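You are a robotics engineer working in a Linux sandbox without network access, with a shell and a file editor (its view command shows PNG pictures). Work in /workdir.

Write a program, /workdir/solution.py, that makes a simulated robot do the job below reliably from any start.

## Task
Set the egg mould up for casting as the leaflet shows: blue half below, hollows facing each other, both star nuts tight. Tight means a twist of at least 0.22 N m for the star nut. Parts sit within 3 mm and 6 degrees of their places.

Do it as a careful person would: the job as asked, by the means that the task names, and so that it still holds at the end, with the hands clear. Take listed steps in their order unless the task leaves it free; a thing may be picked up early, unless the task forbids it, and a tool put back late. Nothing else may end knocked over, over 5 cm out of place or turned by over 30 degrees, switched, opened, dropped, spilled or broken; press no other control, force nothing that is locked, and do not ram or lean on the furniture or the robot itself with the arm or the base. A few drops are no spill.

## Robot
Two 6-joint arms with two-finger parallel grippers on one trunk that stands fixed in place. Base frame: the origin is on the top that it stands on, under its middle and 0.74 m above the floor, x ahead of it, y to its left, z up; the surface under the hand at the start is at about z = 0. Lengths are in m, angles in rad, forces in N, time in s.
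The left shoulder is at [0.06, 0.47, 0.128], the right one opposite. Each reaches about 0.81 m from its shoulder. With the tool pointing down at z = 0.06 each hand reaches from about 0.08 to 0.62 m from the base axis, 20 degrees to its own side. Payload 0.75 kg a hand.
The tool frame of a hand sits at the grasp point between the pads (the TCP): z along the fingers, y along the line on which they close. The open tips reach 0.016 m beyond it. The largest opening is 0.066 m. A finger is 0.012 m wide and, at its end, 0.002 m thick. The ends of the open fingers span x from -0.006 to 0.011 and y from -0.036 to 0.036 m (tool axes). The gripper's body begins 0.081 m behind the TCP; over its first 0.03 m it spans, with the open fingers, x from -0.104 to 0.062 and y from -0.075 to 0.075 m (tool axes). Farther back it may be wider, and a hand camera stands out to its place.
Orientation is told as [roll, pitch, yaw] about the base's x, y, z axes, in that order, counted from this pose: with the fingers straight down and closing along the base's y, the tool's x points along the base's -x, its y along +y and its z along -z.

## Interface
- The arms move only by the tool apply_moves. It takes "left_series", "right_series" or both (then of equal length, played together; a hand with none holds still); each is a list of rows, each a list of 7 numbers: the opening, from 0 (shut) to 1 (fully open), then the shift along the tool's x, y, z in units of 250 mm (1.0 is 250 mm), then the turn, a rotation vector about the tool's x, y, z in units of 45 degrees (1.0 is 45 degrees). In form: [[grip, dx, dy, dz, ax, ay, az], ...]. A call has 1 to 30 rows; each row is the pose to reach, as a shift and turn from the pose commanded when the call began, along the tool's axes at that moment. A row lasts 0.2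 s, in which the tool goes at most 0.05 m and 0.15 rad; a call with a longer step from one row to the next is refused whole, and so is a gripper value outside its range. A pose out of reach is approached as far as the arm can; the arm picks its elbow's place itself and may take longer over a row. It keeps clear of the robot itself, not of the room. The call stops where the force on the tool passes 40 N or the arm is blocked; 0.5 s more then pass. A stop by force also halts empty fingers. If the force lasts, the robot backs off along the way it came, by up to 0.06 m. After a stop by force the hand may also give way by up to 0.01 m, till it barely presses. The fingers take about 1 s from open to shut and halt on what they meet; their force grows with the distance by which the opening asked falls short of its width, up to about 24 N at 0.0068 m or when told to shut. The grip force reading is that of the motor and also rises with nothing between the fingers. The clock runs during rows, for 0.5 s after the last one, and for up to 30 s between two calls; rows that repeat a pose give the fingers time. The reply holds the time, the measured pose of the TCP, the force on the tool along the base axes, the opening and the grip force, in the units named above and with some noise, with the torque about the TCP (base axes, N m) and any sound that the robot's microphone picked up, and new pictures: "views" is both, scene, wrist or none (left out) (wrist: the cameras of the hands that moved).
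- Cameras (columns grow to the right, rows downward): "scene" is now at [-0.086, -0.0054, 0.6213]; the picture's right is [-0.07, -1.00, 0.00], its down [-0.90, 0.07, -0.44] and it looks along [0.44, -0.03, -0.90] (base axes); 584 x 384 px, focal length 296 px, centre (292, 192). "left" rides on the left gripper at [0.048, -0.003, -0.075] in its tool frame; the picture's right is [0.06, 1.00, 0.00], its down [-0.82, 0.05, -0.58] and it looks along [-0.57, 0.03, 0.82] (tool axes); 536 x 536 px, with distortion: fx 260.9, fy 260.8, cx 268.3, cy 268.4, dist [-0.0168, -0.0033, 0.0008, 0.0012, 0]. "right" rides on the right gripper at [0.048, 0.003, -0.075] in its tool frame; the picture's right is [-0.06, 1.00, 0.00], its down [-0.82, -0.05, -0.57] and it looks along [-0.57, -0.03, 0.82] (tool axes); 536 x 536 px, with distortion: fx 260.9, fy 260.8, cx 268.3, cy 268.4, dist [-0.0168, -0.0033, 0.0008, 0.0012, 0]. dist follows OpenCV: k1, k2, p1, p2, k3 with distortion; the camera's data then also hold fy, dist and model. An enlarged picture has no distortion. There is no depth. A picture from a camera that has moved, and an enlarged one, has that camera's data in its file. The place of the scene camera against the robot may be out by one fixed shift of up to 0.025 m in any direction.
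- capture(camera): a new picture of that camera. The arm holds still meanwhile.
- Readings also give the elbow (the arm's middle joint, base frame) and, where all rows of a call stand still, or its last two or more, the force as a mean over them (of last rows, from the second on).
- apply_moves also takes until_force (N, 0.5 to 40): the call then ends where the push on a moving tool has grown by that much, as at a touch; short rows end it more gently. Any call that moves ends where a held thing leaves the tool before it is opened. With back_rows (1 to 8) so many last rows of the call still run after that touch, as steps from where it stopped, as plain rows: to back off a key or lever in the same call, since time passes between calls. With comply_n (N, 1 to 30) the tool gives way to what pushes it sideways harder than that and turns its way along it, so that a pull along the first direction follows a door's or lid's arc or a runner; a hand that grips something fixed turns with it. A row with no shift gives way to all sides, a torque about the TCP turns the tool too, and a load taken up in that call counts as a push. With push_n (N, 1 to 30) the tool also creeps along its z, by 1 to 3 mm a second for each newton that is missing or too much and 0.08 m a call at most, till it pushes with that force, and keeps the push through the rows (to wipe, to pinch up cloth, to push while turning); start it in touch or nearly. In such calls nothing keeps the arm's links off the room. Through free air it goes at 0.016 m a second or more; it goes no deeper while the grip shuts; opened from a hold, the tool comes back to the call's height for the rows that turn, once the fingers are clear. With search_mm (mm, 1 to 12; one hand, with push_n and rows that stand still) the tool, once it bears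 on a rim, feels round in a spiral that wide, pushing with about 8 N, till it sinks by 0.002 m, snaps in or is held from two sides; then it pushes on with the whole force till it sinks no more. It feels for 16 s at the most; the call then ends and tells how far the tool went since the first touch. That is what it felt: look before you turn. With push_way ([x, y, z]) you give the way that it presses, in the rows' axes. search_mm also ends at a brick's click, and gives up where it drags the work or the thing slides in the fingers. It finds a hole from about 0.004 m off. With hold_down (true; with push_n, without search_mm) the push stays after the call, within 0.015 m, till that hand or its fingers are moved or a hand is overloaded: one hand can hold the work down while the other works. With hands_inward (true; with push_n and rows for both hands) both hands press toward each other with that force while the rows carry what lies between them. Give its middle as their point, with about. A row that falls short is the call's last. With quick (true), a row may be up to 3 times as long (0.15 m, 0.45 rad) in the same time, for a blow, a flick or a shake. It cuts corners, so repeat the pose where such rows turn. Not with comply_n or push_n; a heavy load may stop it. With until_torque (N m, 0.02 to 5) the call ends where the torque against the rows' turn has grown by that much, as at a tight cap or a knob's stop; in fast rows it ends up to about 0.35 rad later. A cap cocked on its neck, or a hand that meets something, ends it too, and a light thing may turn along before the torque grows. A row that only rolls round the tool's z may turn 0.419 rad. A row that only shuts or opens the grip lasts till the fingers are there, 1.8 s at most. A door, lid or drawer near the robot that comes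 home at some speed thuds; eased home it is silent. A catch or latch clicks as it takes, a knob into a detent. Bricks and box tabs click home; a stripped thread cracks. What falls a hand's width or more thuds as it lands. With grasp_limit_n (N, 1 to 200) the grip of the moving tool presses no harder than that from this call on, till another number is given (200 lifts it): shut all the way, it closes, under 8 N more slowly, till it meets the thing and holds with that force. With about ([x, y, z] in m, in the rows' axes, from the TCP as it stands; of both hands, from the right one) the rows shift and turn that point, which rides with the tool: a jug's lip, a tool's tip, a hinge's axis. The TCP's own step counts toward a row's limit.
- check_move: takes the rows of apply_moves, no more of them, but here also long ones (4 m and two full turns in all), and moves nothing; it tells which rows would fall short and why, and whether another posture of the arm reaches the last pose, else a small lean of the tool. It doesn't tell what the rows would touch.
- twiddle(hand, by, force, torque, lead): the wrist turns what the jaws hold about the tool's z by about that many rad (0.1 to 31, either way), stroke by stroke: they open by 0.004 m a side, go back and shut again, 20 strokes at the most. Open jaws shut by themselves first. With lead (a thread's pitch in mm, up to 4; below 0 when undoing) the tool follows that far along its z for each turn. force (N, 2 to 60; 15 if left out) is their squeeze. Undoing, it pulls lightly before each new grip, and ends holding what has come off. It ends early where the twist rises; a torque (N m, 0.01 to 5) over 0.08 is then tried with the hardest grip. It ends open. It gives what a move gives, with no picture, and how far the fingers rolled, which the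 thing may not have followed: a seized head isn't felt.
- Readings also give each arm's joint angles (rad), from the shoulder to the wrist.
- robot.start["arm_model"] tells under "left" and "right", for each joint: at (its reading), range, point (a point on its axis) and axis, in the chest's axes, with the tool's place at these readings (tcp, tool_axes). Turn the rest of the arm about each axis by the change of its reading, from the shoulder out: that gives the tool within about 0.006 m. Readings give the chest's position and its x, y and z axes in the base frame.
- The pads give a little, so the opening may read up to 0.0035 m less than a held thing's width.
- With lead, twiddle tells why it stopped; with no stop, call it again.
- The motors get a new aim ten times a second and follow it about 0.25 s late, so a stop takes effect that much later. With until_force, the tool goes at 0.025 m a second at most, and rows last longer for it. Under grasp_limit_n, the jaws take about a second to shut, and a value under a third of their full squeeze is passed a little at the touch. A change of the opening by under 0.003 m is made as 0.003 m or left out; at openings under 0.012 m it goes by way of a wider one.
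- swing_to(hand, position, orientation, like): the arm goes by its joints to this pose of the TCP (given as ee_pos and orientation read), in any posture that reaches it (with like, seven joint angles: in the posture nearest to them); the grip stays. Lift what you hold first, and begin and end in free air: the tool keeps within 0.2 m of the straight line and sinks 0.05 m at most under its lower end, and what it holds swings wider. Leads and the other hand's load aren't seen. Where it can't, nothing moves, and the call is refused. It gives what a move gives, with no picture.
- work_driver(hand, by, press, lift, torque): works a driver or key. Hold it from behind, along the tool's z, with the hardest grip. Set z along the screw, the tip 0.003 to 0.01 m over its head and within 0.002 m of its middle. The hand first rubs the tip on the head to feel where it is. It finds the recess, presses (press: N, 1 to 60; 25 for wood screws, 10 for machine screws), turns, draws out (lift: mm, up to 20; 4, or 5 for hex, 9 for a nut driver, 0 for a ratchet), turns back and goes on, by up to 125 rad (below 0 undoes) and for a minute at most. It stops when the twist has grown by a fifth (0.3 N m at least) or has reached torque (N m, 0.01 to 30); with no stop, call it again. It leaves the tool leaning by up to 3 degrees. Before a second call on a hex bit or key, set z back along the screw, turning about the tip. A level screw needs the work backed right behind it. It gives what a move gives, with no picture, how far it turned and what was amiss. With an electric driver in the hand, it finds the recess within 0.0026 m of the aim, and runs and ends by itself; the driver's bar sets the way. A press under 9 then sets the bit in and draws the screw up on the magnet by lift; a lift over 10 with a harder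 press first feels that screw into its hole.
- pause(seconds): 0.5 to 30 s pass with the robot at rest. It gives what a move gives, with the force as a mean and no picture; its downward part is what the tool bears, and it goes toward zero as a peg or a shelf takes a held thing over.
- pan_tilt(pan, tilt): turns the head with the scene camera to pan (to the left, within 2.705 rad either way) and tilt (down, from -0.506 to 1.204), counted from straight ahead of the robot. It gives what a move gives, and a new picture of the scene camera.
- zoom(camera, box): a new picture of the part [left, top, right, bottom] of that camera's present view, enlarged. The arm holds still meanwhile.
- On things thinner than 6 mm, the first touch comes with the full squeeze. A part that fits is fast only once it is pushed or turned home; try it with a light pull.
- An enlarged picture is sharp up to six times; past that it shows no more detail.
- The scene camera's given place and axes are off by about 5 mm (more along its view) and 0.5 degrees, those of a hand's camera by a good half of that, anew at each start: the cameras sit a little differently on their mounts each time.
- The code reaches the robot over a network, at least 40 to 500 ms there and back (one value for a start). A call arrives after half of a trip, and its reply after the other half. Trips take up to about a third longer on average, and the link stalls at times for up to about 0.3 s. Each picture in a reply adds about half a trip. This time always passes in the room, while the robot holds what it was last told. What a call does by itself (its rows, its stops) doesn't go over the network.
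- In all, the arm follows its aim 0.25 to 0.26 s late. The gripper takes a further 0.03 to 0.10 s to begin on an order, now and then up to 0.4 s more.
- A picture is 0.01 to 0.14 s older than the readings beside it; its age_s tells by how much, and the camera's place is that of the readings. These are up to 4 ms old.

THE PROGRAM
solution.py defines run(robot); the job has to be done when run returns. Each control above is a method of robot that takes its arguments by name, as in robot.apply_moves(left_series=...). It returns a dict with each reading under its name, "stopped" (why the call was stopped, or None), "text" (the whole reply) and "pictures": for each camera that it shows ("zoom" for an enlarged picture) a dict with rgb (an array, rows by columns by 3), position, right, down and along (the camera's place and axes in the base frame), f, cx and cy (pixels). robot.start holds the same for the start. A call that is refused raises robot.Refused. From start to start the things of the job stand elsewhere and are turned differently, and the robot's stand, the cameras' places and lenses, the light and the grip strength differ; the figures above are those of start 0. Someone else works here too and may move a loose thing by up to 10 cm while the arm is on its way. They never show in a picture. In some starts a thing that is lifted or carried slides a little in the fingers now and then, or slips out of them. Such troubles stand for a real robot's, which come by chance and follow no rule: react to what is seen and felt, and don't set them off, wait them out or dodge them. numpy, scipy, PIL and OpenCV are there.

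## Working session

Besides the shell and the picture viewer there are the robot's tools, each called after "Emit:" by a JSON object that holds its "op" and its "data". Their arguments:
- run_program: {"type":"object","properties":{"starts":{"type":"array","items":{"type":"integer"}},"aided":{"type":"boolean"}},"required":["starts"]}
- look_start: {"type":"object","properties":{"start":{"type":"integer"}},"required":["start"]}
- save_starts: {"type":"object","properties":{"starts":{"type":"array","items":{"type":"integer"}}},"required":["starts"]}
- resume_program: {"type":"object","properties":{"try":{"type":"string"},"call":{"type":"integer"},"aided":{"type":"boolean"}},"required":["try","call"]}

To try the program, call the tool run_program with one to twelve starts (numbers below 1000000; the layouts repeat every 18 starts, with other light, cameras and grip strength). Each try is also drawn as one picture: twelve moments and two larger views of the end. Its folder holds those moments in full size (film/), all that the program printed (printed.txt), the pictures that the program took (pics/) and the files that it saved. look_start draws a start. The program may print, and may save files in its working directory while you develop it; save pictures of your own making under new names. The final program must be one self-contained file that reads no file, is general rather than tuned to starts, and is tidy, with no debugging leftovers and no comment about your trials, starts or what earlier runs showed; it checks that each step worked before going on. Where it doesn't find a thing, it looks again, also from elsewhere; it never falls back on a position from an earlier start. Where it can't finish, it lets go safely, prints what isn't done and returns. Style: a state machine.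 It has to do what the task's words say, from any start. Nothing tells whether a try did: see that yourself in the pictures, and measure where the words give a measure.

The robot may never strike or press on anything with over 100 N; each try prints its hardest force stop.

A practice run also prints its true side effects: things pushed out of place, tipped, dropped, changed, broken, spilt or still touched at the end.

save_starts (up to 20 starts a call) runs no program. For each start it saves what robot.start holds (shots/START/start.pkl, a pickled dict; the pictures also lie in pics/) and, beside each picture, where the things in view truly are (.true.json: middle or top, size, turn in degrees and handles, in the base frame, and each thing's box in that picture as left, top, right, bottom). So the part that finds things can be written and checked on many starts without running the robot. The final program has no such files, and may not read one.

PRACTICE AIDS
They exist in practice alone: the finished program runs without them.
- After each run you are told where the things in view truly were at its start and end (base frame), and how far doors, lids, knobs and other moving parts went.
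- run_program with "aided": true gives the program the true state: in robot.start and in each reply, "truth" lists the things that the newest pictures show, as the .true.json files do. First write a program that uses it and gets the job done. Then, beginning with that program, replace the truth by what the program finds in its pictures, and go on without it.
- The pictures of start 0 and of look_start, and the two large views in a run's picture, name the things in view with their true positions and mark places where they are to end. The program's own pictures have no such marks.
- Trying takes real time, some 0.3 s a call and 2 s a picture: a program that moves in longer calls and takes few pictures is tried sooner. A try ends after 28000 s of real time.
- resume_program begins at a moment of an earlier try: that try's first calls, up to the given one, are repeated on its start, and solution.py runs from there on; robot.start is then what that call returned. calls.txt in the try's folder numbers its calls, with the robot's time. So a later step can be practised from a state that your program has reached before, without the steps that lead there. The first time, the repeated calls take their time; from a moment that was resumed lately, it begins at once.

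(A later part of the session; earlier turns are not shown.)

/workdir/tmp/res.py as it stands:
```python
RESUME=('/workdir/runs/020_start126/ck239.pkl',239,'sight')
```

```bash
cd /workdir && cat src/h_bench.py
```

```text
# ---------------------------------------------------------------- the bench and the things on it

MAST = Lathe([(52, 0), (52, 8), (44, 9), (44, 25), (27, 26), (27, 110)], rings=[])
SHOULDER = Lathe([(107, 0), (107, 10), (84, 11), (84, 150), (60, 200)], rings=[])
TABLE = (-0.03, 0, 0), (0.3, 0.15, 0.08)
CELL = 2 * MM
GRID = np.dstack(np.meshgrid(np.arange(-0.06, 0.68, CELL), np.arange(-0.66, 0.6, CELL), indexing="ij"))


def stitch(pictures):
    """One view from enlarged pictures that were taken from one place."""
    f = pictures[0]["f"]
    low = np.min([np.array([-p["cx"], -p["cy"]]) * f / p["f"] for p in pictures], 0)
    high = np.max([(p["rgb"].shape[1::-1] - np.array([p["cx"], p["cy"]])) * f / p["f"] for p in pictures], 0)
    size = np.round(high - low).astype(int)
    canvas = np.zeros((size[1], size[0], 3), np.uint8)
    for p in pictures:
        k = f / p["f"]
        M = np.array([[k, 0, -low[0] - 0.5 - k * (p["cx"] - 0.5)], [0, k, -low[1] - 0.5 - k * (p["cy"] - 0.5)]])
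        cv2.warpAffine(np.ascontiguousarray(p["rgb"][..., :3]), M, tuple(size), canvas, cv2.INTER_CUBIC, cv2.BORDER_TRANSPARENT)
    return View({**pictures[0], "rgb": canvas, "cx": -low[0], "cy": -low[1]})


class Plan:
    """A picture as seen from straight above, with colours counted against the table's."""

    def __init__(self, eye, table, earlier=None):
        self.eye, self.earlier = eye, earlier
        light = np.log(eye.view.smooth + 6)
        pixels = self.pixels(0)
        self.inside = eye.view.within(pixels, 2)
        table = table & self.inside & (pixels[..., 1] < eye.view.size[1] * (0.5 if eye.arm else 1))
        if not table.any():
            raise Trouble("the table is not in sight")
        r, g, b = (light - np.median(sample(light, pixels)[table], 0)).transpose(2, 0, 1)
        self.tones = np.dstack([(r + g + b) / 3, r - b, g - (r + b) / 2])

    def pixels(self, level):
        return self.eye.view.project(carry(inv(self.eye.place()), np.dstack([GRID, np.full(GRID.shape[:2], level)])))

    def likeness(self, colour, level):
        """How well each cell matches the colour. Bright steel has none: it is what has changed, or is not table."""
        if colour is None and self.earlier is None:
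            return self.inside - self.likeness(TABLE, level)
        tones = sample(self.tones, self.pixels(level))
        if colour is None:
            off = np.square(0.12 / (norm(tones - sample(self.earlier.tones, self.earlier.pixels(level))) + 1e-3))
        else:
            off = np.square((tones[..., None, :] - colour[0]) / colour[1]).sum(-1).min(-1)
        return (self.inside / (1 + off ** 3)).astype(np.float32)

    def covered(self, things, level):
        """The cells in which the picture shows one of the things."""
        view = self.eye.view
        mask = np.zeros(view.size[::-1], np.uint8)
        for thing in things:
            outline = view.project(carry(self.eye.sight(thing)[0], thing.kind.points))
            cv2.fillConvexPoly(mask, cv2.convexHull(outline.astype(np.int32)), 1)
        return sample(cv2.dilate(mask, np.ones((7, 7))), self.pixels(level)) > 0

    def spots(self, kind, rest, count, known):
        """Where the kind's colour fills its outline best, leaving out the known things: (score, x, y, heading)."""
        face = carry(rest, [kind.face.low, kind.face.high])
        standing = is_standing(rest)
        level = face[:, 2].max() - 0.5 * MM if standing else face[:, 2].mean()
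        like = self.likeness(kind.colour, level) * ~self.covered(known, level)
        apart = int((0.5 * level + 4 * MM) / CELL)
        half = int(norm(kind.face.high - kind.face.low) / 2 / CELL) + apart + 5
        patch = np.dstack(np.meshgrid(*[np.arange(-half, half + 1) * CELL] * 2, [level], indexing="ij")).reshape(-1, 3)
        headings = np.arange(0, np.pi, 2.5 / half) if isinstance(kind.face, Slab) or kind is GUIDE else [0.0]
        best, turn = np.zeros_like(like), np.zeros_like(like)
        for a in headings:
            inside = kind.face.distance(carry(inv(flat(0, 0, a) @ rest), patch)).reshape(2 * half + 1, -1) < 0
            if kind is SPOUT and rest is not ORIGIN:        # once fallen it shows a round patch
                inside = norm(patch[:, :2]).reshape(inside.shape) < 0.8 * kind.high[0]
            away = cv2.distanceTransform(np.uint8(~inside), cv2.DIST_L2, 3)
            ring = (away > apart) & (away <= apart + 4)
            score = cv2.filter2D(like, -1, np.float32(inside / inside.sum() - ring / ring.sum()), borderType=cv2.BORDER_CONSTANT)
            best, turn = np.maximum(best, score), np.where(score > best, a, turn)
        for _ in range(count):
            i, j = np.unravel_index(best.argmax(), best.shape)
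            if best[i, j] > 0.2:
                yield best[i, j], *GRID[i, j], turn[i, j]
            local = (GRID - GRID[i, j]) @ rot((0, 0, turn[i, j]))[:2, :2]
            best[(np.abs(local) < np.abs(carry(rest, kind.face.points)[:, :2]).max(0) + 8 * MM).all(-1)] = 0


class Bench:
    """Finds the things, keeps their poses up to date, and tells how near a hand comes to them."""

    STOCK = (BLUE, PINK, BASE, LEAFLET, BLOCK, PLATE, JACKET, JACKET, GUIDE, GUIDE,
             SPOUT, SPOUT, SPACER, SPACER, NUT, NUT, CORE, CORE)
    CREEP = doubt(0.1, 0.1, 0.15, 0.1)      # how a thing moves in the fingers between two looks

    def __init__(self, robot):
        self.robot, self.belief = robot, Belief()
        self.arms = [Arm(robot, hand, self.belief) for hand in HANDS]
        self.head = Error(self.belief, doubt(13, 20, 0.7, 0.7))
        self.things = [Thing(self.belief, kind) for kind in self.STOCK]
        self.base, self.block, self.leaflet = (self.all(kind)[0] for kind in (BASE, BLOCK, LEAFLET))
        self.bare, self.first, self.mirages = np.zeros(GRID.shape[:2], bool), None, []

    def all(self, kind):
        return [thing for thing in self.things if thing.kind is kind]

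    # -- single things in a picture

    def fit(self, eye, thing, slack=None):
        """Fits the thing in the picture, allowing for what is not known and for the slack in its pose."""
        guess, links = eye.sight(thing)
        prior = 1.5 * self.belief.variance(links) + thing.about_middle(doubt(0.5, 0.5, 0.2, 0.2), guess)
        if slack is not None:
            prior += links[0][1] @ thing.about_middle(slack) @ links[0][1].T
        return Fit([eye.view], thing.body(), guess, prior, eye.in_front(thing, guess, self.things))

    def riders(self, thing):
        return [t for t in self.things if t.seat and thing is self.base]

    def loosen(self, thing, slack):
        self.belief.loosen(thing, thing.about_middle(slack), self.riders(thing))

    def shove(self, thing, motion):
        for moved in [thing] + self.riders(thing):
            moved.pose = motion @ moved.pose

    def accept(self, eye, thing, fit, slack=None):
        if slack is not None:
            self.loosen(thing, slack)
        noise = thing.about_middle(doubt(0.08, 0.15, 0.05, 0.03), fit.guess)
        depth = carry(fit.guess, thing.kind.middle) * 0.2 * MM / thing.kind.face.high[1]    # blur makes things look wider
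        noise[:3, :3] += np.outer(depth, depth)
        self.belief.absorb(eye.sight(thing)[1], noise, fit)

    def observe(self, eye, thing, slack=None, jump=None, least=0.45):
        """Updates the thing's pose from the picture; false if it does not show there.

        jump: a wider slack, which holds only if the thing then fits clearly better or the narrow one is overstrained.
        """
        fit = self.fit(eye, thing, slack)
        if jump is not None and (fit.support < 0.9 or fit.surprise > 3):
            wide = self.fit(eye, thing, jump)
            clearer = wide.support > fit.support + 0.1 and wide.evidence() > fit.evidence() + 4
            if wide.surprise < 3.2 and (clearer or fit.surprise > 3 and wide.support > fit.support - 0.03):
                fit, slack = wide, jump
        seen = bool(fit.support > least and fit.count >= 16 and fit.surprise < min(5, 2.5 + fit.count / 20))
        if seen:
            self.accept(eye, thing, fit, slack)
        return seen

    def find_spin(self, eye, nut, slack):
        """Turns the nut's pose about its axis to where its lobes fit the picture best."""
        start, fits = nut.pose, []
        for turn in range(-24, 25, 12):
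            nut.pose = start @ flat(0, 0, turn * DEG)
            fit = self.fit(eye, nut, slack)
            fits.append((fit.support - 0.01 * fit.surprise ** 2, turn))
        nut.pose = start @ flat(0, 0, max(fits)[1] * DEG)

    def anchor(self, eye, things):
        """Fits the things as one, so that no small piece of a thing misleads a camera whose place is vague."""
        guess, links = eye.sight(things[0])
        body = [(solid, inv(guess) @ eye.sight(t)[0]) for t in things for solid, _ in t.kind.body]
        blockers = eye.blockers + [(solid, eye.sight(t)[0], 1.5 * MM) for t in self.things if t.arm for solid, _ in t.kind.body]
        for slack in (doubt(0.3, 0.3, 0.1, 0.1), doubt(6, 6, 2, 2)):
            prior = self.belief.variance(links) + links[-1][1] @ slack @ links[-1][1].T
            fit = Fit([eye.view], body, guess, 1.5 * prior + doubt(0.7, 0.7, 0.2, 0.2), blockers)
            if fit.support > 0.5 and fit.count >= 25:
                self.belief.loosen(eye.errors[-1], slack)
                self.belief.absorb(links, doubt(1, 1, 0.5, 0.5), fit)
                return True
        return False

    def look(self, arm, focus=None, slack=None, jump=None):
        """Updates all that is near the arm's camera, large things first, and gives those that showed."""
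        eye = arm.eye()
        near = sorted((t for t in self.things if t.found and not t.arm and t.kind is not LEAFLET
                       and (t is focus or norm(t.middle() - arm.tool()[:3, 3]) < 0.12 + t.kind.radius)),
                      key=lambda t: -t.kind.radius)
        seen = [arm.load] if arm.load and self.observe(eye, arm.load, self.CREEP, arm.slide()) else []
        loose = [t for t in near if not t.seat and t is not self.base]
        if near and (self.anchor(eye, near) or 0 < len(loose) < len(near) and self.anchor(eye, loose)):
            for t in near:
                if t is focus and t.kind is NUT and slack is not None:
                    self.find_spin(eye, t, slack)
                usual = None if t.seat else doubt(0.3, 0, 0, 0.1)
                if self.observe(eye, t, *((slack, jump) if t is focus else (usual,))):
                    seen.append(t)
        return seen

    # -- into the hand and out of it

    def take_up(self, arm, thing, T, grip):
        """The shut fingers have centred the thing, which lay at T, and set it square between them."""
        hold = inv(T) @ arm.tool()
        pinch = carry(grip.tool, grip.pinch)
        R = inv(hold)[:3, :3]
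        across = R @ grip.tool[:3, 1]
        R = rot(np.cross(across, (0, 1, 0))) @ R
        held = pose(carry(inv(hold), pinch) * (1, 0, 1) - R @ pinch, R)
        J = lever(carry(held, pinch), held[:3, 3])
        self.belief.derive(thing, held, J @ spread(1.2 * MM, 0.3 * MM, 1.2 * MM, 1.5 * DEG, 2 * DEG, 1 * DEG) @ J.T)
        thing.arm, arm.load = arm, thing

    def attach(self, thing, T, host):
        self.belief.derive(thing, T, thing.about_middle(doubt(0.55, 0.4, 0.4, 0.35), T), [(host, lever(host.pose[:3, 3], T[:3, 3]))])

    def lay_down(self, thing, T, seat=None):
        if seat:
            self.attach(thing, T, *self.all(seat.host))
            seat.thing = thing
        else:
            self.belief.derive(thing, T, thing.about_middle(doubt(3, 0.2, 0.5, 4), T))
        if thing.arm:
            thing.arm.load = None
        thing.arm, thing.seat = None, seat

    def unseat(self, thing):
        if thing.seat:
            thing.seat.thing, thing.seat.stops, thing.seat = None, 0, None

    def lose(self, thing):
        """The thing is no longer where it was; most likely it has fallen straight down."""
        self.unseat(thing)
        self.lay_down(thing, shifted(thing.place(), -UP * self.fall(thing)))
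        thing.found, thing.hints = False, [(thing.pose, doubt(6, 4, 6, 6))]

    def doubt_sighting(self, thing):
        """The thing is not as it seemed to be; the same sight of it counts for less from now on."""
        self.mirages.append((thing.kind, thing.pose))
        self.lose(thing)

    # -- the whole table from the head

    def head_eye(self, points, zoom):
        """One view of all the points, put together from pictures that are enlarged so many times."""
        whole = View(self.robot.pan_tilt(pan=0.0, tilt=0.95)["pictures"]["scene"])
        self.belief.loosen(self.head, doubt(0.3, 0.3, 0.1, 0.1))
        corners = whole.project(carry(inv(nudge(whole.given, self.head.value())), points))
        size = (whole.size / zoom).astype(int)
        low, high = np.clip(corners.min(0), 0, whole.size - size), np.minimum(corners.max(0), whole.size)
        starts = [np.linspace(a, b - n, max(1, int(np.ceil((b - a) / n)))).astype(int) for a, b, n in zip(low, high, size)]
        view = stitch([self.robot.zoom(camera="scene", box=[int(v) for v in (x, y, *size + (x, y))])["pictures"]["zoom"]
                       for x in starts[0] for y in starts[1]])
        return Eye(view, view.given, [self.head])

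    def mould_eye(self, arms=()):
        """A close view of the mould from the head, past the given arms."""
        eye = self.head_eye(carry(self.base.pose, lattice((-165, -70, 0), (165, 70, 120))), 4.5)
        eye.blockers = [blocker for arm in arms for blocker in arm.blockers(eye.place())]
        if not self.anchor(eye, [self.base] + self.riders(self.base)):
            raise Trouble("the mould is not where it was")
        self.observe(eye, self.base)
        return eye

    def suppose(self, eye, thing, T, cov):
        """Puts the thing where the picture suggests; an error in the camera's place slides it along the table."""
        ray = T[:3, 3] - eye.place()[:3, 3]
        slide = np.diag([1.0, 1, 1, 0, 0, 1])
        slide[:3, 2] -= ray / ray[2]
        J = slide @ lever(eye.pivot, T[:3, 3])
        if self.riders(thing) and T[:3, 0] @ thing.pose[:3, 0] < 0:
            T = T @ flat(0, 0, np.pi)
        moved = T @ inv(thing.pose)
        self.belief.derive(thing, T, thing.about_middle(cov, T), [(error, J) for error in eye.errors])
        for rider in self.riders(thing):
            self.attach(rider, moved @ rider.pose, thing)

    def guesses(self, plan, kind, fallen):
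        """Poses that a thing of this kind may have, each with its covariance and its score for colour.

        fallen: those on top of other things or leaning on them, rather than those on the table or in the block.
        """
        if kind is GUIDE and not fallen:
            for y in (-27, 27) if self.block.found else ():
                yield self.block.pose @ pose(np.array([-68, y, 4]) * MM), doubt(0.7, 0.5, 1.2, 0), 1.0
            return
        camera = plan.eye.place()[:3, 3]
        own = [t for thing in self.all(kind) if not thing.seat for t in [thing] + self.riders(thing)]
        known = [t for t in self.things if t.found and not t.arm and (t.kind is kind or not isinstance(t.kind.face, Slab))]
        for rest in kind.rests if self.first else kind.rests[:1]:
            standing, propped = is_standing(rest), is_propped(rest)
            turns = {0: [0], 1: [0, 180], 2: [0], 6: [0, 15, 30, 45]}[kind.folds] if standing or kind is GUIDE else range(0, 360, 20)
            cov = doubt(3, 2 if propped else 0.2, 7 if propped else 0.15 if standing else 1.5, 8 if len(turns) > 2 else 2)
            for score, x, y, heading in plan.spots(kind, rest, 3 + self.STOCK.count(kind), known):
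                if any(hidden(solid, carry(inv(T), [(x, y, 0.01)]), carry(inv(T), camera), 0)[0] for solid, T in self.fixtures()):
                    continue
                score = min(1.0, 2 * score)
                for T in (flat(x, y, heading + turn * DEG) @ rest for turn in turns):
                    room = self.clearances(carry(T, kind.points), ignore=own).min()
                    if fallen and not propped and room < (20 * MM if kind.folds == 2 else -2 * MM):
                        for perch in self.perches(kind, T, (camera - T[:3, 3]) / camera[2], own):
                            yield perch, doubt(4, 4, 5, 5), 0.9 * score
                    elif (not fallen or kind is GUIDE) and room > -8 * MM and (room < 6 * MM or not propped):
                        if kind is not LEAFLET or T[0, 1] > 0.7:
                            yield T, cov, score

    def perches(self, kind, T, ray, ignore):
        """Poses, up the line of sight from T, in which a thing would lie on others; a long one lies aslant."""
        if kind.folds != 2:
            while self.headroom(T, kind, ignore) < -2 * MM:
                T = shifted(T, ray * 3 * MM)
            yield T
            return
        foot = lattice(kind.low / MM, (*kind.high[:2] / MM, 0), 10)
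        for rise in np.arange(6, 105, 6) * MM:
            here = shifted(T, ray * rise)
            ground = self.relief(carry(here, foot), ignore)
            pitch, roll, height = linprog((0, 0, 1), -np.c_[foot[:, :2], np.ones(len(foot))], -ground, bounds=(None, None)).x
            if height > 2 * MM and abs(height - rise) < 5 * MM:
                yield here @ pose(UP * (height - rise), rot((np.arctan(roll), -np.arctan(pitch), 0)))

    def locate(self, eye, thing, guesses):
        """Takes the guess that fits the picture best and that no other thing of the kind has taken."""
        face = (thing.kind.face.low + thing.kind.face.high) / 2
        taken = [carry(other.place(), face) for other in self.all(thing.kind) if other.found]
        best, last = (0.0, None, None), thing.pose
        for T, cov, colour in guesses:
            colour *= 0.7 ** sum(kind is thing.kind and norm((T - other)[:3] @ (0, 0, kind.height, 1)) < 0.015
                                 and T[:3, 2] @ other[:3, 2] > 0.95 for kind, other in self.mirages)
            if colour > best[0] and all(norm(carry(T, face) - c) > 12 * MM for c in taken):
                self.suppose(eye, thing, T, cov)
                fit = self.fit(eye, thing)
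                score = colour * fit.support * fit.count / (fit.count + 10) * (1 - 0.02 * fit.surprise ** 2)
                best = max(best, (score, T, cov), key=lambda b: b[0])
        if best[0] > 0.35:
            self.suppose(eye, thing, *best[1:])
            thing.found = self.observe(eye, thing)
        if thing.found:
            thing.hints = []
        else:
            self.suppose(eye, thing, last, doubt(3, 0.2, 0.5, 4))
        return best[0]

    def seek(self, plan):
        """Seeks the things that are not found; those that the hands have lost may lie anywhere."""
        for kind in dict.fromkeys(thing.kind for thing in self.things if not thing.found and not thing.seat):
            missing = [thing for thing in self.all(kind) if not thing.found and not thing.seat]
            guesses = list(self.guesses(plan, kind, False))
            if kind.grips and self.first:
                guesses += self.guesses(plan, kind, True)
            for thing in missing:
                self.locate(plan.eye, thing, guesses + [(T, cov, 0.8) for T, cov in thing.hints])

    def survey(self, eye):
        """Confirms each loose thing where it was, and seeks those that are not there."""
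        plan = Plan(eye, (np.abs(GRID - (0.3, 0)) < (0.22, 0.35)).all(-1), self.first)
        for thing in self.things:
            if thing.found and not thing.arm and not thing.seat:
                thing.found = self.observe(eye, thing, doubt(1.5, 0.1, 0.1, 1), least=0.55) or thing is self.leaflet
        if self.first is None:      # the first time, things are sought as they are laid out before any other way
            self.seek(plan)
            self.first = plan
        self.seek(plan)
        self.bare = cv2.medianBlur(np.uint8(plan.likeness(TABLE, 0) > 0.5), 7) > 0

    def scan(self, arm):
        """Seeks the things that are not found with a hand's camera."""
        eye = arm.eye()
        known = [t for t in self.things if t.found and not t.arm and t is not self.leaflet]
        if known:
            self.anchor(eye, known)
        self.seek(Plan(eye, self.bare))

    # -- obstacles

    def fixtures(self):
        found = [(MAST, ORIGIN)] + [(SHOULDER, flat(*arm.chain.shoulder[:2])) for arm in self.arms]
        return found + [(LEAFLET_STAND, self.leaflet.pose)] * self.leaflet.found

    def clearances(self, points, girth=0.0, ignore=()):
        """The distances, up to 3 cm, from balls round the points to each thing and fixture."""
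        girth, found = np.broadcast_to(girth, len(points)), [0.03]
        things = [(t.kind, t.pose) for t in self.things if t.found and not t.arm and t not in ignore]
        for solid, T in self.fixtures() + things:
            p = carry(inv(T), points)
            near = (np.maximum(solid.low - p, p - solid.high).max(1) - girth) < 0.03
            if near.any():
                found.append((solid.distance(p[near]) - girth[near]).min())
        return np.array(found)

    def headroom(self, T, kind, ignore):
        """How far a thing of the kind at T would be from the table and from all else."""
        points = carry(T, kind.points)
        return min(points[:, 2].min(), self.clearances(points, ignore=ignore).min())

    def relief(self, points, ignore):
        """The height of the things that stand at each of the points."""
        levels = np.arange(0, 110, 3) * MM
        columns = np.dstack(np.broadcast_arrays(points[:, :1], points[:, 1:2], levels))
        filled = np.zeros(columns.shape[:2], bool)
        for t in self.things:
            if t.found and not t.arm and t not in ignore and norm((points - t.middle())[:, :2]).min() < t.kind.radius:
                filled |= t.kind.distance(carry(inv(t.pose), columns)) < 1.5 * MM
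        return (filled * levels).max(1)

    def fall(self, thing):
        """How far the thing is above what lies under it."""
        drop = 0.0
        while self.headroom(shifted(thing.place(), -UP * drop), thing.kind, [thing]) > 1.5 * MM:
            drop += MM
        return drop
```

```bash
cd /workdir && cat src/g_arm.py src/i_plan.py
```

```text
# ---------------------------------------------------------------- an arm

BLADE = np.array([(8.9, 0, 16.4), (-1.1, -0.2, 15.5), (8.9, 1, 16.4), (-1.1, 1, 15.5), (19, 27, -38), (-21, 27, -38),
                  (19, 5.5, -38), (-23.4, 6.1, -45), (-23, 7.5, -61), (-23, 27, -61), (19, 6, -61), (19, 27, -61)]) * MM
KNUCKLE = np.array([(x, y, z) for y in (5, 27) for x, z in
                    ((19, -40), (27, -46), (29, -52), (27, -59), (15, -80), (-20, -80), (-20, -60))]) * MM
PALM = np.vstack([lattice((-15, -72, -102), (15, 72, -84)), lattice((43, -15, -92), (59, 15, -78)),
                  lattice((-101, -22, -152), (-58, 22, -111)), lattice((-30, -32, -197), (30, 32, -108))])
FINGER_LINES = np.array([(8.88, 0.19, 16.33), (-1.1, -0.17, 15.46), (-23.45, 6.17, -45), (16.37, 20.02, -24)]) * MM
FINGER_HULLS = [(Hull(corners * (1, side, 1)), side) for corners in (BLADE, KNUCKLE) for side in (1, -1)]


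class Trouble(Exception):
    """A step did not work."""


def unwound(rows):
    """The rows with their turns counted on past a half turn."""
    for last, row in zip(rows, rows[1:]):
        turn = np.array(row[4:])
        row[4:] = min(turn, turn - 8 * unit(turn), key=lambda t: norm(t - last[4:])).tolist()
    return rows


class Arm:
    """Moves one arm against the friction of its joints and keeps track of where its hand truly is."""

    LOCAL = doubt(2.0, 2.0, 0.7, 0.7)       # the part of the reading's error that changes with the posture
    STIFFNESS = 850.0                       # N/m, up and down

    def __init__(self, robot, hand, belief):
        self.robot, self.hand, self.belief = robot, hand, belief
        self.chain = Chain(robot.start["arm_model"][hand], robot.start["chest position"])
        self.fixed, self.local = Error(belief, doubt(4, 4, 3, 3)), Error(belief, self.LOCAL)
        self.take(robot.start)
        self.lose_aim()
        self.seen_at, self.width = self.q, FULL_OPENING
        self.mount = inv(self.read) @ View(robot.start["pictures"][hand]).given
        self.mount_known, self.load = False, None

    def take(self, reply):
        R = Rotation.from_euler("xyz", reply[self.hand + "_orientation"]).as_matrix() @ DOWN
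        self.read = pose(reply[self.hand + "_ee_pos"], R)
        self.q, self.opening = self.chain.joints(self.read), reply[self.hand + "_opening"]
        return reply

    # -- true and read poses

    def likeness(self, q):
        return np.exp(-0.5 * np.sum(np.square((q - self.seen_at) / (0.6, 0.6, 0.8, 1.0, 1.0, 1.5))))

    def error(self, q):
        return self.fixed.value() + self.likeness(q) * self.local.value()

    def tool(self):
        return nudge(self.read, self.error(self.q))

    def joints(self, T):
        """The joint readings at which the tool truly has the pose T."""
        return self.chain.joints(nudge(T, -self.error(self.chain.joints(T))))

    def room(self, tools):
        error, read = self.fixed.value(), tools.copy()
        read[..., :3, :3] = rot(-error[3:]) @ tools[..., :3, :3]
        read[..., :3, 3] -= error[:3]
        return self.chain.room(self.chain.joints(read))

    def slide(self):
        """How a held thing may slide in the fingers, in the tool's axes: mostly the way its weight pulls."""
        cov = spread(1.5 * MM, 0.1 * MM, 1.5 * MM, 0.3 * DEG, 5 * DEG, 0.3 * DEG)
        down = self.tool()[2, :3] * (1, 0, 1) * 6 * MM
        cov[:3, :3] += np.outer(down, down)
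        return cov

    # -- friction

    def friction(self, q):
        """How far the aim must lie from each joint to bear its weight, and how much farther to make it slide."""
        _, wrist, T = self.chain.links(q)
        out = norm((0.75 * wrist + 0.25 * T[:3, 3] - self.chain.shoulder)[:2])
        return (np.array([0, 7.3 - 57 * out, -7.5, 0, -1.5, 0]) * 1e-3,
                np.array([2.3, 29.5 * out, 6.8, 2.4, 3.0, 2.4]) * 1e-3)

    def rest_aim(self, q):
        return self.chain.tool(q + self.friction(q)[0])

    def row(self, T):
        step = inv(self.aim) @ T
        return np.r_[self.width / FULL_OPENING, step[:3, 3] / 0.25, rotvec(step[:3, :3]) / (np.pi / 4)].tolist()

    def rows(self, aims):
        """Aims as rows from the present aim, with rows put in where a step is too long."""
        rows = []
        for last, T in zip([self.aim] + aims, aims):
            d = gap(T, last)
            count = int(max(norm(d[:3]) / 0.047, norm(d[3:]) / 0.143)) + 1
            rows += [self.row(nudge(last, d * (k + 1) / count)) for k in range(count)]
        return unwound(rows)

    def send(self, aims):
        """Plays the aims in as many calls as they need; gives the reason if one is stopped."""
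        while aims:
            count = len(aims)
            while len(rows := self.rows(aims[:count])) > 30:
                count -= 1
            reply = self.take(self.robot.apply_moves(**{self.hand + "_series": rows}))
            if reply["stopped"]:
                self.lose_aim()
                return reply["stopped"]
            self.aim, aims = aims[count - 1], aims[count:]

    def play(self, path, press=False):
        """Goes through the joint angles. Unless it is to press, it then eases off to where friction holds it still."""
        aims, lead, last = [], np.zeros(6), self.q
        for q in path:
            sag, band = self.friction(q)
            moving = np.abs(q - last) > 4e-4
            lead, last = np.where(moving, np.sign(q - last), lead), np.where(moving, q, last)
            aims.append(self.chain.tool(q + sag + lead * band))
        aims += aims[-1:] if press else aims[-1:] * 2 + [self.rest_aim(path[-1])]
        stopped = self.send(aims)
        if stopped:
            raise Trouble(f"the {self.hand} arm was stopped: {stopped}")
        if not press:
            self.landings += 1
            self.aim = nudge(self.aim, gap(self.read, self.chain.tool(path[-1])) * max(1 / self.landings, 0.15))

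    def lose_aim(self):
        """After a move that the robot steered itself, the aim is learnt anew from where the next moves land."""
        self.aim, self.landings = self.rest_aim(self.q), 0

    def line(self, T, step=0.02, press=False):
        """Goes straight to the true pose T."""
        start = self.tool()
        d = gap(T, start)
        count = int(max(norm(d[:3]) / step, norm(d[3:]) / (4 * step))) + 1
        path = [self.joints(nudge(start, d * (k + 1) / count)) for k in range(count)]
        if self.chain.room(np.array(path)).min() < min(0, self.chain.room(self.q) - 0.01):
            raise Trouble(f"a move is out of the {self.hand} arm's reach")
        self.play(path, press)

    def feel_in(self, force=10):
        """Lets the robot press straight down and feel round till what it holds sinks in."""
        way = (-UP @ self.tool()[:3, :3]).tolist()
        self.take(self.robot.apply_moves(**{self.hand + "_series": [self.row(self.aim)] * 2},
                                         push_n=force, push_way=way, search_mm=4))
        self.lose_aim()
        self.aim = shifted(self.aim, -UP * force / self.STIFFNESS)

    def can_follow(self, path):
        """Asks the robot whether the arm gets through the joint angles without meeting the robot itself."""
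        picks = np.unique(np.linspace(len(path) - 1, 0, 30).astype(int))
        reply = self.robot.check_move(**{self.hand + "_series": unwound([self.row(self.chain.tool(path[k])) for k in picks])})
        return not any("fall short" in key for key in reply)

    def miss(self, T, points):
        """How far points of the tool are from where the pose T would have them, sideways and in height."""
        d = carry(self.tool(), points) - carry(T, points)
        return norm(d[:, :2]).max(), np.abs(d[:, 2]).max()

    def settle(self, T, points, across, up=2 * MM, tries=4):
        for _ in range(tries):
            sideways, height = self.miss(T, points)
            if sideways < across and height < up:
                break
            self.line(T)

    def fingers(self, width):
        self.width = float(np.clip(width, 0, FULL_OPENING))
        return self.send([self.aim])

    # -- the hand's camera

    def eye(self):
        view = View(self.robot.capture(camera=self.hand)["pictures"][self.hand])
        if not self.mount_known and self.load is None:
            self.calibrate(view)
        keep = self.likeness(self.q)
        self.belief.derive(self.local, nudge(ORIGIN, keep * self.local.value()),
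                           (1 - keep ** 2) * self.LOCAL + doubt(0.3, 0.3, 0.08, 0.08), [(self.local, keep * np.eye(6))])
        self.seen_at = self.q
        return Eye(view, self.read, [self.fixed, self.local], self, self.finger_blockers(inv(self.mount), 1.5 * MM))

    def finger_blockers(self, T, margin):
        """The fingers, for a camera in whose axes the tool has the pose T."""
        return [(hull, T @ pose((0, side * self.opening / 2, 0)), margin) for hull, side in FINGER_HULLS]

    def blockers(self, camera):
        """The hand and the forearm, for a camera that stands apart from them."""
        elbow, wrist, _ = self.chain.links(self.q)
        joint, T = lattice((-35, -35, -35), (35, 35, 35), 70), inv(camera) @ self.tool()
        return self.finger_blockers(T, 5 * MM) + [(Hull(PALM), T, 12 * MM),
                                                  (Hull(np.vstack([joint + elbow, joint + wrist])), inv(camera), 0.0)]

    def calibrate(self, view):
        """Finds how the camera sits on the hand from the fingers' edges in its picture."""
        corners = [(FINGER_LINES + (0, self.opening / 2, 0)) * (1, side, 1) for side in (1, -1)]
        body = [(Wire([c[list(ends)] for c in corners for ends in ((0, 1), (1, 2), (0, 3))]), ORIGIN)]
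        guess = inv(self.mount)
        J = lever(np.zeros(3), guess[:3, 3])
        fit = Fit([view], body, guess, J @ doubt(3, 3, 0.3, 0.3) @ J.T)
        if fit.support > 0.5:
            self.mount, self.mount_known = inv(fit.pose), fit.support > 0.7


# ---------------------------------------------------------------- choosing grips and ways

FINGER = np.array([(x, y, z) for z in range(16, -81, -8)
                   for x in np.linspace(np.interp(z, (-45, 16), (-23, -1)), np.interp(z, (-52, -24, 16), (29, 17, 9)), 4)
                   for y in (np.interp(z, (-38, 16), (5, 0)), np.interp(z, (-38, 16), (27, 2)))]) * MM
RISE = 45 * MM          # a hand comes down on a thing, and lifts it, by this much


def hand_shape(width):
    """Balls that fill the hand at an opening: their middles in the tool's axes, and their radii."""
    finger = FINGER + (0, width / 2, 0)
    girth = np.interp(FINGER[:, 2], (-0.04, 0.008), (4 * MM, 0))
    return np.vstack([finger, finger * (1, -1, 1), PALM]), np.r_[girth, girth, np.full(len(PALM), 9 * MM)]


def laden_shape(arm):
    """The same for a hand as it is now, with what it holds."""
    points, girth = hand_shape(max(arm.width, arm.opening))
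    load = carry(arm.load.pose, arm.load.kind.points) if arm.load else np.zeros((0, 3))
    return np.vstack([points, load]), np.r_[girth, np.zeros(len(load))]


def levelled(kind, T):
    """A round thing's pose, spun about its axis so that its y lies level."""
    if kind.folds or is_standing(T):
        return T
    return T @ flat(0, 0, np.arctan2(-T[2, 1], -T[2, 0]))


class Stance:
    """An arm's tool at a thing: the thing's turn about its own axis, the opening to come with, and the cost."""

    def __init__(self, arm=None, grip=None, turn=None, tool=None, width=0.0, cost=np.inf):
        self.arm, self.grip, self.turn, self.tool, self.width, self.cost = arm, grip, turn, tool, width, cost


class Site:
    """A pose at which a thing is taken up or put down. Knows the best stance there for each arm and grip."""

    def __init__(self, planner, thing, T, rise=RISE, give=0.0):
        """rise: how far the way up from it has to be free; give: how much tighter than true it may seem."""
        self.planner, self.thing, self.pose, self.rise, self.give, self.known = planner, thing, T, rise, give, {}

    def stance(self, arm, grip):
        if (arm, grip) not in self.known:
            self.known[arm, grip] = self.best(arm, grip, grip.tool)
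        return self.known[arm, grip]

    def best(self, arm, grip, hold):
        """hold: the tool's pose in the thing's axes."""
        turns = self.thing.kind.turns
        tools = self.pose @ turns @ hold
        room = np.minimum(arm.room(tools), arm.room(pose(UP * self.rise) @ tools))
        lean = np.arccos(np.clip(-tools[:, 2, 2], -1, 1))
        costs = (lean / 0.75) ** 2 + 1.5 * np.clip(1 - room / 0.35, 0, 1) ** 2 + 10 * tools[:, 2, 1] ** 2
        trunk = norm((PALM @ tools[:, :2, :3].transpose(0, 2, 1)) + tools[:, None, :2, 3]).min(1)
        costs += 5 * np.clip((75 * MM - trunk) / (40 * MM), 0, 1) ** 2      # the robot shies from its own trunk
        costs[(room < 0.06) | (lean > 62 * DEG) | (np.abs(tools[:, 2, 1]) > 0.55)] = np.inf
        for other, T, penalty in self.planner.shunned:
            costs[(other is arm) & (norm((tools - T)[:, :3] @ (0, 0.1, -0.1, 1)) < 0.025)] += penalty
        costs[costs > 12] = np.inf
        best = Stance()
        for k in np.argsort(costs):
            for spare, extra in ((14 * MM, 0.0), (7 * MM, 0.5)):
                if costs[k] + extra < best.cost:
                    width = min(grip.width + spare, FULL_OPENING)
                    cost = costs[k] + extra + self.crowding(tools[k], width)
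                    best = min(best, Stance(arm, grip, turns[k], tools[k], width, cost), key=lambda s: s.cost)
        return best

    def crowding(self, tool, width):
        points, girth = hand_shape(width)
        points = carry(tool, points)
        if (points[:, 2] - girth).min() < -0.5 * MM - self.give:
            return np.inf
        swept = np.vstack([points + UP * h for h in (0, 0.4 * self.rise, self.rise)])
        room = self.planner.bench.clearances(swept, np.tile(girth, 3), [self.thing])
        return np.inf if room.min() < -self.give else np.square(np.clip(1 - room / (8 * MM), 0, 1)).sum()


class Planner:
    """Finds how a thing gets to its seat: in one go, or by way of a spot on the table where it is taken anew."""

    def __init__(self, bench):
        self.bench, self.shunned = bench, []

    def leg(self, start, end, final):
        """The cheapest way from one site to another: its cost and the stance to take the thing with."""
        best = (np.inf, None)
        for arm in self.bench.arms:
            for grip in start.thing.kind.grips:
                if (grip.final or not final) and grip.cost + start.stance(arm, grip).cost < best[0]:
                    cost = grip.cost + start.stance(arm, grip).cost + end.stance(arm, grip).cost
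                    best = min(best, (cost, start.stance(arm, grip)), key=lambda b: b[0])
        return best

    def start(self, thing):
        """The site where the thing lies."""
        thing.pose = levelled(thing.kind, thing.pose)
        sunk = -self.bench.headroom(thing.pose, thing.kind, [thing])
        return Site(self, thing, thing.pose, give=np.clip(sunk, 0, 3 * MM))

    def spots(self, thing):
        rests = [rest for rest in thing.kind.rests if rest[2, 2] > -0.1 and not is_propped(rest)]
        return [spot for rest in rests for spot in self.spots_for(thing, rest)]

    def spots_for(self, thing, rest, count=24):
        """Free spots on the table for the thing, the roomiest and the nearest to both arms first."""
        kind, found = thing.kind, []
        headings = [0] if len(kind.turns) > 2 and is_standing(rest) else range(0, 360 // max(1, kind.folds), 30)
        free = np.ones(GRID.shape[:2], np.uint8)
        for other in self.bench.things:
            if other.found and not other.arm and other is not thing:
                corners = (carry(other.pose, other.kind.points)[:, 1::-1] - GRID[0, 0, ::-1]) / CELL
                cv2.fillConvexPoly(free, cv2.convexHull(corners.astype(np.int32)), 0)
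        room = cv2.distanceTransform(free & self.bench.bare, cv2.DIST_L2, 3) * CELL
        for x in np.arange(0.08, 0.46, 0.02):
            for y in np.arange(-0.36, 0.37, 0.02):
                for heading in headings:
                    T = flat(x, y, heading * DEG) @ rest
                    cells = np.round((carry(T, kind.points[::3])[:, :2] - GRID[0, 0]) / CELL).astype(int)
                    least = room[tuple(cells.clip(0, np.array(room.shape) - 1).T)].min()
                    if least > 15 * MM:
                        found.append((np.hypot(x - 0.17, y) - 6 * min(least, 0.04), T))
        chosen = []
        for _, T in sorted(found, key=lambda f: f[0]):
            if len(chosen) < count and all(norm(gap(T, other) * (1, 1, 1, 0, 0, 0.1)) > 0.05 for other in chosen):
                chosen.append(T)
        return [Site(self, thing, T) for T in chosen]

    def route(self, start, seat):
        """The cost, the stance to take the thing with and the site to bring it to."""
        best = (*self.leg(start, seat, True), seat)
        if best[0] > 3.5:
            for spot in self.spots(start.thing):
                cost, stance = self.leg(start, spot, False)
                if cost + 3 < best[0]:
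                    best = min(best, (cost + 3 + self.leg(spot, seat, True)[0], stance, spot), key=lambda b: b[0])
        return best

    def lookout(self, point):
        """An arm, and its tool's pose from which its camera looks down on the point; None if there is none."""
        points, girth = hand_shape(FULL_OPENING)
        found = []
        for arm in self.bench.arms:
            for lean in (20, 0, -20):
                for heading in range(0, 360, 30):
                    R = rot((0, 0, heading * DEG)) @ rot((0, lean * DEG, 0)) @ DOWN
                    T = pose(point - R @ carry(arm.mount, (0, -0.05, 0.27)), R)
                    if arm.room(T) > 0.15 and self.bench.clearances(carry(T, points), girth).min() > 0.02 and T[2, 3] > 0.07:
                        found.append((lean / 40 + min(arm.room(T), 0.5), arm, T))
        return max(found, key=lambda f: f[0])[1:] if found else None

    def sidestep(self, arm):
        """The first move of a lift: none, or a slanted one where the load would meet something that overhangs it."""
        points, girth = laden_shape(arm)
        points = carry(arm.tool(), points)

        def room(step):
            places = [step * 0.5, step] + [np.r_[step[:2], z] for z in np.arange(12 * MM, RISE, 6 * MM)]
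            return min(min(self.bench.clearances(points + place, girth).min() for place in places), 4 * MM)

        straight = room(np.zeros(3))
        if straight > 2 * MM:
            return np.zeros(3)
        steps = [np.r_[way * size, 8] * MM for size in (6, 11, 16) for way in circle(12)]
        best = max(steps, key=lambda step: room(step) - 0.05 * norm(step))
        return best if room(best) > straight + 2.5 * MM else np.zeros(3)

    def way(self, arm, goal):
        """Joint angles from where the arm is to the goal, lifted no more than keeps the hand and its load clear."""
        points, girth = laden_shape(arm)

        def room(q):
            p = carry(nudge(arm.chain.tool(q), arm.fixed.value()), points)
            return min(self.bench.clearances(p, girth).min(), (p[:, 2] - girth).min())

        ends = [(arm.chain.tool(q)[:3, 3], room(q)) for q in (arm.q, goal)]
        best = (-np.inf, None)
        for lift in (0, 0.08, 0.16, 0.25, 0.35, 0.5):
            up = np.array([0, -lift, 0, 0, 0, 0])
            knots = [arm.q, arm.q + up, goal + up, goal] if lift else [arm.q, goal]
            path = [q for a, b in zip(knots[:-1], knots[1:]) for q in arm.chain.between(a, b)]
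            spare = min(room(q) - min(20 * MM, *(r - 2 * MM + 0.2 * norm(arm.chain.tool(q)[:3, 3] - p) for p, r in ends))
                        for q in path)
            best = max(best, (spare, path), key=lambda b: b[0])
            if spare >= 0:
                break
        if best[0] < -12 * MM:
            raise Trouble(f"the {arm.hand} arm has no free way")
        return best[1]
```

```bash
cd /workdir && cat dev/nut.py dev/rs.sh dev/log.py dev/mk.sh; python3 dev/nut.py 023 159; python3 dev/nut.py 023 156
```

```text
import sys,re,glob,ast
for d in sorted(glob.glob(f'/workdir/runs/{int(sys.argv[1]):03d}_start'+(sys.argv[2] if len(sys.argv)>2 else '*'))):
    out=[];h='';y=''
    for l in open(d+'/log.txt'):
        if l.startswith('approach'): y=l.split('[')[-1].strip(']\n').split()[1]; y='+' if float(y)>-60 else '-'
        if l.startswith('start_nut'): y='s'
        if 'height' in l and l.strip().startswith('height'): h=l.split()[1]
        if l.startswith('    twiddle'):
            a,b=l.split('} {'); a=ast.literal_eval(a[12:]+'}'); b=ast.literal_eval('{'+b)
            st=b.get('stopped','')
            out.append(f"{a['hand'][0].upper()}{y} h{h} {b['fingers rolled']/6.283:.2f}/{a['by']/6.283:.1f}"+(' T' if 'torque' in st else ' ?'+st[:40] if st else '')+(f" m{b['_moment'][2]}" if st else ''))
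        if 'PRINT' in l and 'nut' in l: out.append('!'+l[8:30])
    print(d[-3:],' | '.join(out[:40]))
#!/bin/bash
# usage: rs.sh RUN START CALL STATE [extra files]
cd /workdir; d=$(ls -d /workdir/runs/$(printf %03d $1)_start$2|head -1)
echo "RESUME=('$d/ck$3.pkl',$3,'$4')" > tmp/res.py; dev/mk.sh dev/log.py tmp/res.py "${@:5}"; ls $d/ck$3.pkl


# ======== dev logging
import time as _time
_L=open('log.txt','w'); _S={'n':0,'clock':0,'truth':None,'img':None,'eye':None,'calls':0}
np.set_printoptions(precision=1,suppress=True,linewidth=200,floatmode='fixed')
def LOG(*a): print(*a,file=_L,flush=True)
def _d(d): return f'{d[:3]*1e3}{np.degrees(d[3:])}'
def _flush():
    if _S['img'] is not None: cv2.imwrite(f"v{_S['n']:03d}.jpg",_S['img'][...,::-1],[1,88])
    _S['img']=None
def _draw(eye,thing,fit,ok):
    if _S['eye'] is not eye:
        _flush(); _S['eye']=eye; _S['n']+=1; _S['sc']=2 if eye.arm else 1
        _S['img']=cv2.resize(eye.view.rgb,None,fx=_S['sc'],fy=_S['sc'],interpolation=cv2.INTER_CUBIC)
    if _S['img'] is None: return
    p=carry(fit.pose,fit.outline(fit.pose)[0])
    for u in eye.view.project(p[p[:,2]>0.01]):
        u=(u+0.5)*_S['sc']-0.5
        if abs(u).max()<5000: cv2.circle(_S['img'],(int(u[0]*16),int(u[1]*16)),20,((255,255,0) if thing.arm else (0,255,0)) if ok else (255,0,0),-1,cv2.LINE_AA,4)
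_fit=Bench.fit
def _f(s,eye,t,*a,**k):
    f=_fit(s,eye,t,*a,**k); _S['fits'].append(f); return f
Bench.fit=_f; _S['fits']=[]; _S['all']=[]; _S['caps']=0
_acc=Bench.accept
def _ac(s,eye,t,f,*a,**k):
    _S['fit']=f; _acc(s,eye,t,f,*a,**k)
    if eye.arm: _S['all'].append((_S['caps'],t.kind.name,bool(t.arm),bool(t.seat),f.pose,f.support,f.count,eye.arm.mount,eye.arm.opening))
Bench.accept=_ac
_obs=Bench.observe
def _o(s,eye,t,*a,**k):
    _S['fits']=[]; _S['fit']=None; r=_obs(s,eye,t,*a,**k); f=_S['fit'] or _S['fits'][0]
    if f is not _S['fits'][0]: LOG(f"    JUMP from s{_S['fits'][0].support:.2f}")
    _draw(eye,t,f,r); d=gap(f.pose,f.guess)
    R=eye.place()[:3,:3] if not t.arm else t.arm.mount[:3,:3]
    if f.count>=20 or t.arm: LOG(f"    v{_S['n']} {'held ' if t.arm else ''}{t.kind.name} {'ok' if r else 'NO'} s{f.support:.2f} n{f.count} u{f.surprise:.1f} {_d(axes(R)@d)}")
    return r
Bench.observe=_o
_anc=Bench.anchor
def _a(s,eye,things):
    g=eye.sight(things[0])[0]; r=_anc(s,eye,things); d=gap(eye.sight(things[0])[0],g)
    if not r or norm(d[:3])>2e-3: LOG('    anchor',r,len(things),_d(d))
    if not r: _S['eye']=eye; _flush(); _S['n']+=1; _S['sc']=2; _S['img']=cv2.resize(eye.view.rgb,None,fx=2,fy=2)
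    return r
Bench.anchor=_a
def _brief(r,h):
    return {a.replace(h,''):b for a,b in r.items() if b is not None and not a.startswith(({'left':'right','right':'left'}[h],'chest','head','text','truth','pictures','clock')) and not any(w in a for w in ('joint','elbow','mean','grip_f','orient','ee_pos'))}
class _R:
    def __init__(s,r): s._r=r; s.start=r.start; s.Refused=r.Refused
    def __getattr__(s,n):
        f=getattr(s._r,n)
        def g(**k):
            r=f(**k); _S['calls']+=1; _S['clock']=r.get('clock',_S['clock'])
            if n=='capture' and k['camera']!='scene': _S['caps']+=1
            if r.get('truth'): _S['truth']=r['truth']
            if r.get('stopped'): LOG('    STOPPED',n,r['stopped'])
            if r.get('sound'): LOG('    SOUND',r['sound'])
            if n=='check_move' and any('short' in a for a in r): LOG('    CHECK',len(list(k.values())[0]),[b for a,b in r.items() if 'short' in a])
            if 'push_n' in k or 'until_torque' in k or 'until_force' in k: LOG('    PUSH',{a:b for a,b in k.items() if 'series' not in a and a!='push_way'},_brief(r,'left' if 'left_series' in k else 'right'))
            if n=='twiddle': LOG('    twiddle',k,_brief(r,k['hand']))
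            return r
        return g
def _wrap(name):
    f=getattr(Job,name)
    def g(s,*a,**k):
        LOG(f"{name} #{_S['calls']} t{_S['clock']:.0f}", *( [s.stance.arm.hand,s.thing.kind.name,'seat' if s.seat else 'relay',f"lean {np.degrees(np.arccos(-s.stance.tool[2,2])):.0f}",s.thing.middle()*1e3] if name=='approach' else []))
        try: return f(s,*a,**k)
        except Exception as e: LOG('  EXC',repr(e)); raise
        finally: _flush()
    g.__name__=name; setattr(Job,name,g)
for _n in 'survey approach descend grasp carry_over put_down sight align insert start_nut screw back_off release withdraw finish recover search leave reroute report inspect push_home'.split():
    if hasattr(Job,_n): _wrap(_n)
_line=Arm.line
def _l(s,T,*a,**k):
    d0=gap(T,s.tool()); _line(s,T,*a,**k); LOG(f"      line {_d(d0)} left {_d(gap(T,s.tool()))}"+(' press' if k.get('press') else ''))
Arm.line=_l
_fing=Arm.fingers
def _g(s,w,*a,**k):
    T=s.read; r=_fing(s,w,*a,**k); LOG(f"      fingers {w*1e3:.0f} -> {s.opening*1e3:.1f} moved {_d(gap(s.read,T))}"); return r
Arm.fingers=_g
_h=Job.height
def _hh(s):
    r=_h(s)
    if r!=_S.get('h'): LOG(f'      height {r*1e3:.1f}')
    _S['h']=r; return r
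Job.height=_hh
import pickle as _pk
_G=[k for k in globals().values() if isinstance(k,Kind)]; _G+=[g for k in _G for g in k.grips]
def _save(job):
    class P(_pk.Pickler):
        def persistent_id(s,o):
            if o is job.robot: return 'robot'
            if isinstance(o,Plan): return 'plan'
            if isinstance(o,Kind): return 'K'+o.name
            if isinstance(o,Grip): return next(f'G{k.name}|{i}' for k in _G if isinstance(k,Kind) for i,g in enumerate(k.grips) if g is o)
            if isinstance(o,type) and o.__name__ in globals() and globals()[o.__name__] is o and o.__module__==Job.__module__: return 'C'+o.__name__
    with open(f"ck{_S['calls']}.pkl",'wb') as f: P(f).dump(job.__dict__)
    p=job.bench.first
    if p and not _S.get('first'):
        _S['first']=1; v=p.eye.view; _pk.dump((v.rgb,v.f,v.centre,v.given),open('first.pkl','wb'))
def _load(path,robot):
    K={k.name:k for k in _G if isinstance(k,Kind)}
    class U(_pk.Unpickler):
        def persistent_load(s,i):
            if i=='robot': return robot
            if i=='plan': return True
            if i[0]=='K': return K[i[1:]]
            if i[0]=='C': return globals()[i[1:]]
            a,b=i[1:].split('|'); return K[a].grips[min(int(b),len(K[a].grips)-1)]
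    job=Job.__new__(Job); job.__dict__.update(U(open(path,'rb')).load())
    if job.bench.first:
        rgb,f,c,G=_pk.load(open(path.rsplit('/',1)[0]+'/first.pkl','rb'))
        v=View(dict(rgb=rgb,f=f[0],cx=c[0]+.5,cy=c[1]+.5,position=G[:3,3],right=G[:3,0],down=G[:3,1],along=G[:3,2]))
        job.bench.first=Plan(Eye(v,v.given,[job.bench.head]),(np.abs(GRID-(0.3,0))<(0.22,0.35)).all(-1))
    return job
def _ck(name):
    f=getattr(Job,name)
    def g(s,*a,**k):
        _save(s); return f(s,*a,**k)
    g.__name__=name; setattr(Job,name,g)
for _n in ('approach','sight','survey','inspect'):
    if hasattr(Job,_n): _ck(_n)
_loc=Bench.locate
def _lc(s,eye,t,g):
    r=_loc(s,eye,t,g)
    if s.first or not t.found: LOG(f"    LOCATE {t.kind.name} {t.found} {r:.2f} of {len(g)} at {t.middle()*1e3} tilt {np.degrees(np.arccos(np.clip(t.pose[2,2],-1,1))):.0f}")
    return r
Bench.locate=_lc
import builtins as _bi
def print(*a,**k):
    if 'file' not in k: LOG('  PRINT',*a); a=(f"#{_S['calls']}",)+a
    _bi.print(*a,**k)
RESUME=None
_run=run
def run(robot):
    t0=_time.time()
    try:
        if RESUME:
            job=_load(RESUME[0],_R(robot)); _S['calls']=RESUME[1]; first=getattr(job,RESUME[2]); sv=Job.survey
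            def once(s):
                Job.survey=sv; return first()
            Job.survey=once; job.run()
        else: _run(_R(robot))
    finally: _flush(); LOG('end',_S['calls'],_S['clock'],'real',round(_time.time()-t0)); _pk.dump(_S['all'],open('fits.pkl','wb'))
#!/bin/bash
cd /workdir; cat src/*.py "$@" > solution.py; python3 -m py_compile solution.py && wc -l solution.py
159 Ls h7.3 2.00/2.0 | Rs h8.1 2.00/2.0 | L+ h4.5 1.53/2.4 T m-0.01 | R- h5.5 2.40/2.4 | R- h2.0 1.12/1.1 | R- h0.7 0.80/0.8 | R- h-0.2 0.40/0.8 T m0.01 | L+ h2.4 1.28/1.5 T m0.01 | R- h-0.7 0.07/0.8 T m0.04
156 Ls h7.9 0.33/2.0 | Rs h7.9 2.00/2.0 | L+ h7.5 1.23/2.4 | R- h5.4 2.40/2.4 | L+ h6.1 1.15/2.4 | R- h2.2 1.32/1.3 | L+ h5.0 1.72/2.4 | !withdraw: the star nut | !the star nut is not to | R- h0.6 0.80/0.8 | L+ h2.2 1.14/1.2 | R- h-0.2 0.02/0.8 T m-0.03 | L+ h0.2 0.02/0.8 T m0.01 | R- h0.4 0.02/0.8 T m0.03 | L+ h0.5 0.11/0.8 T m0.01
```

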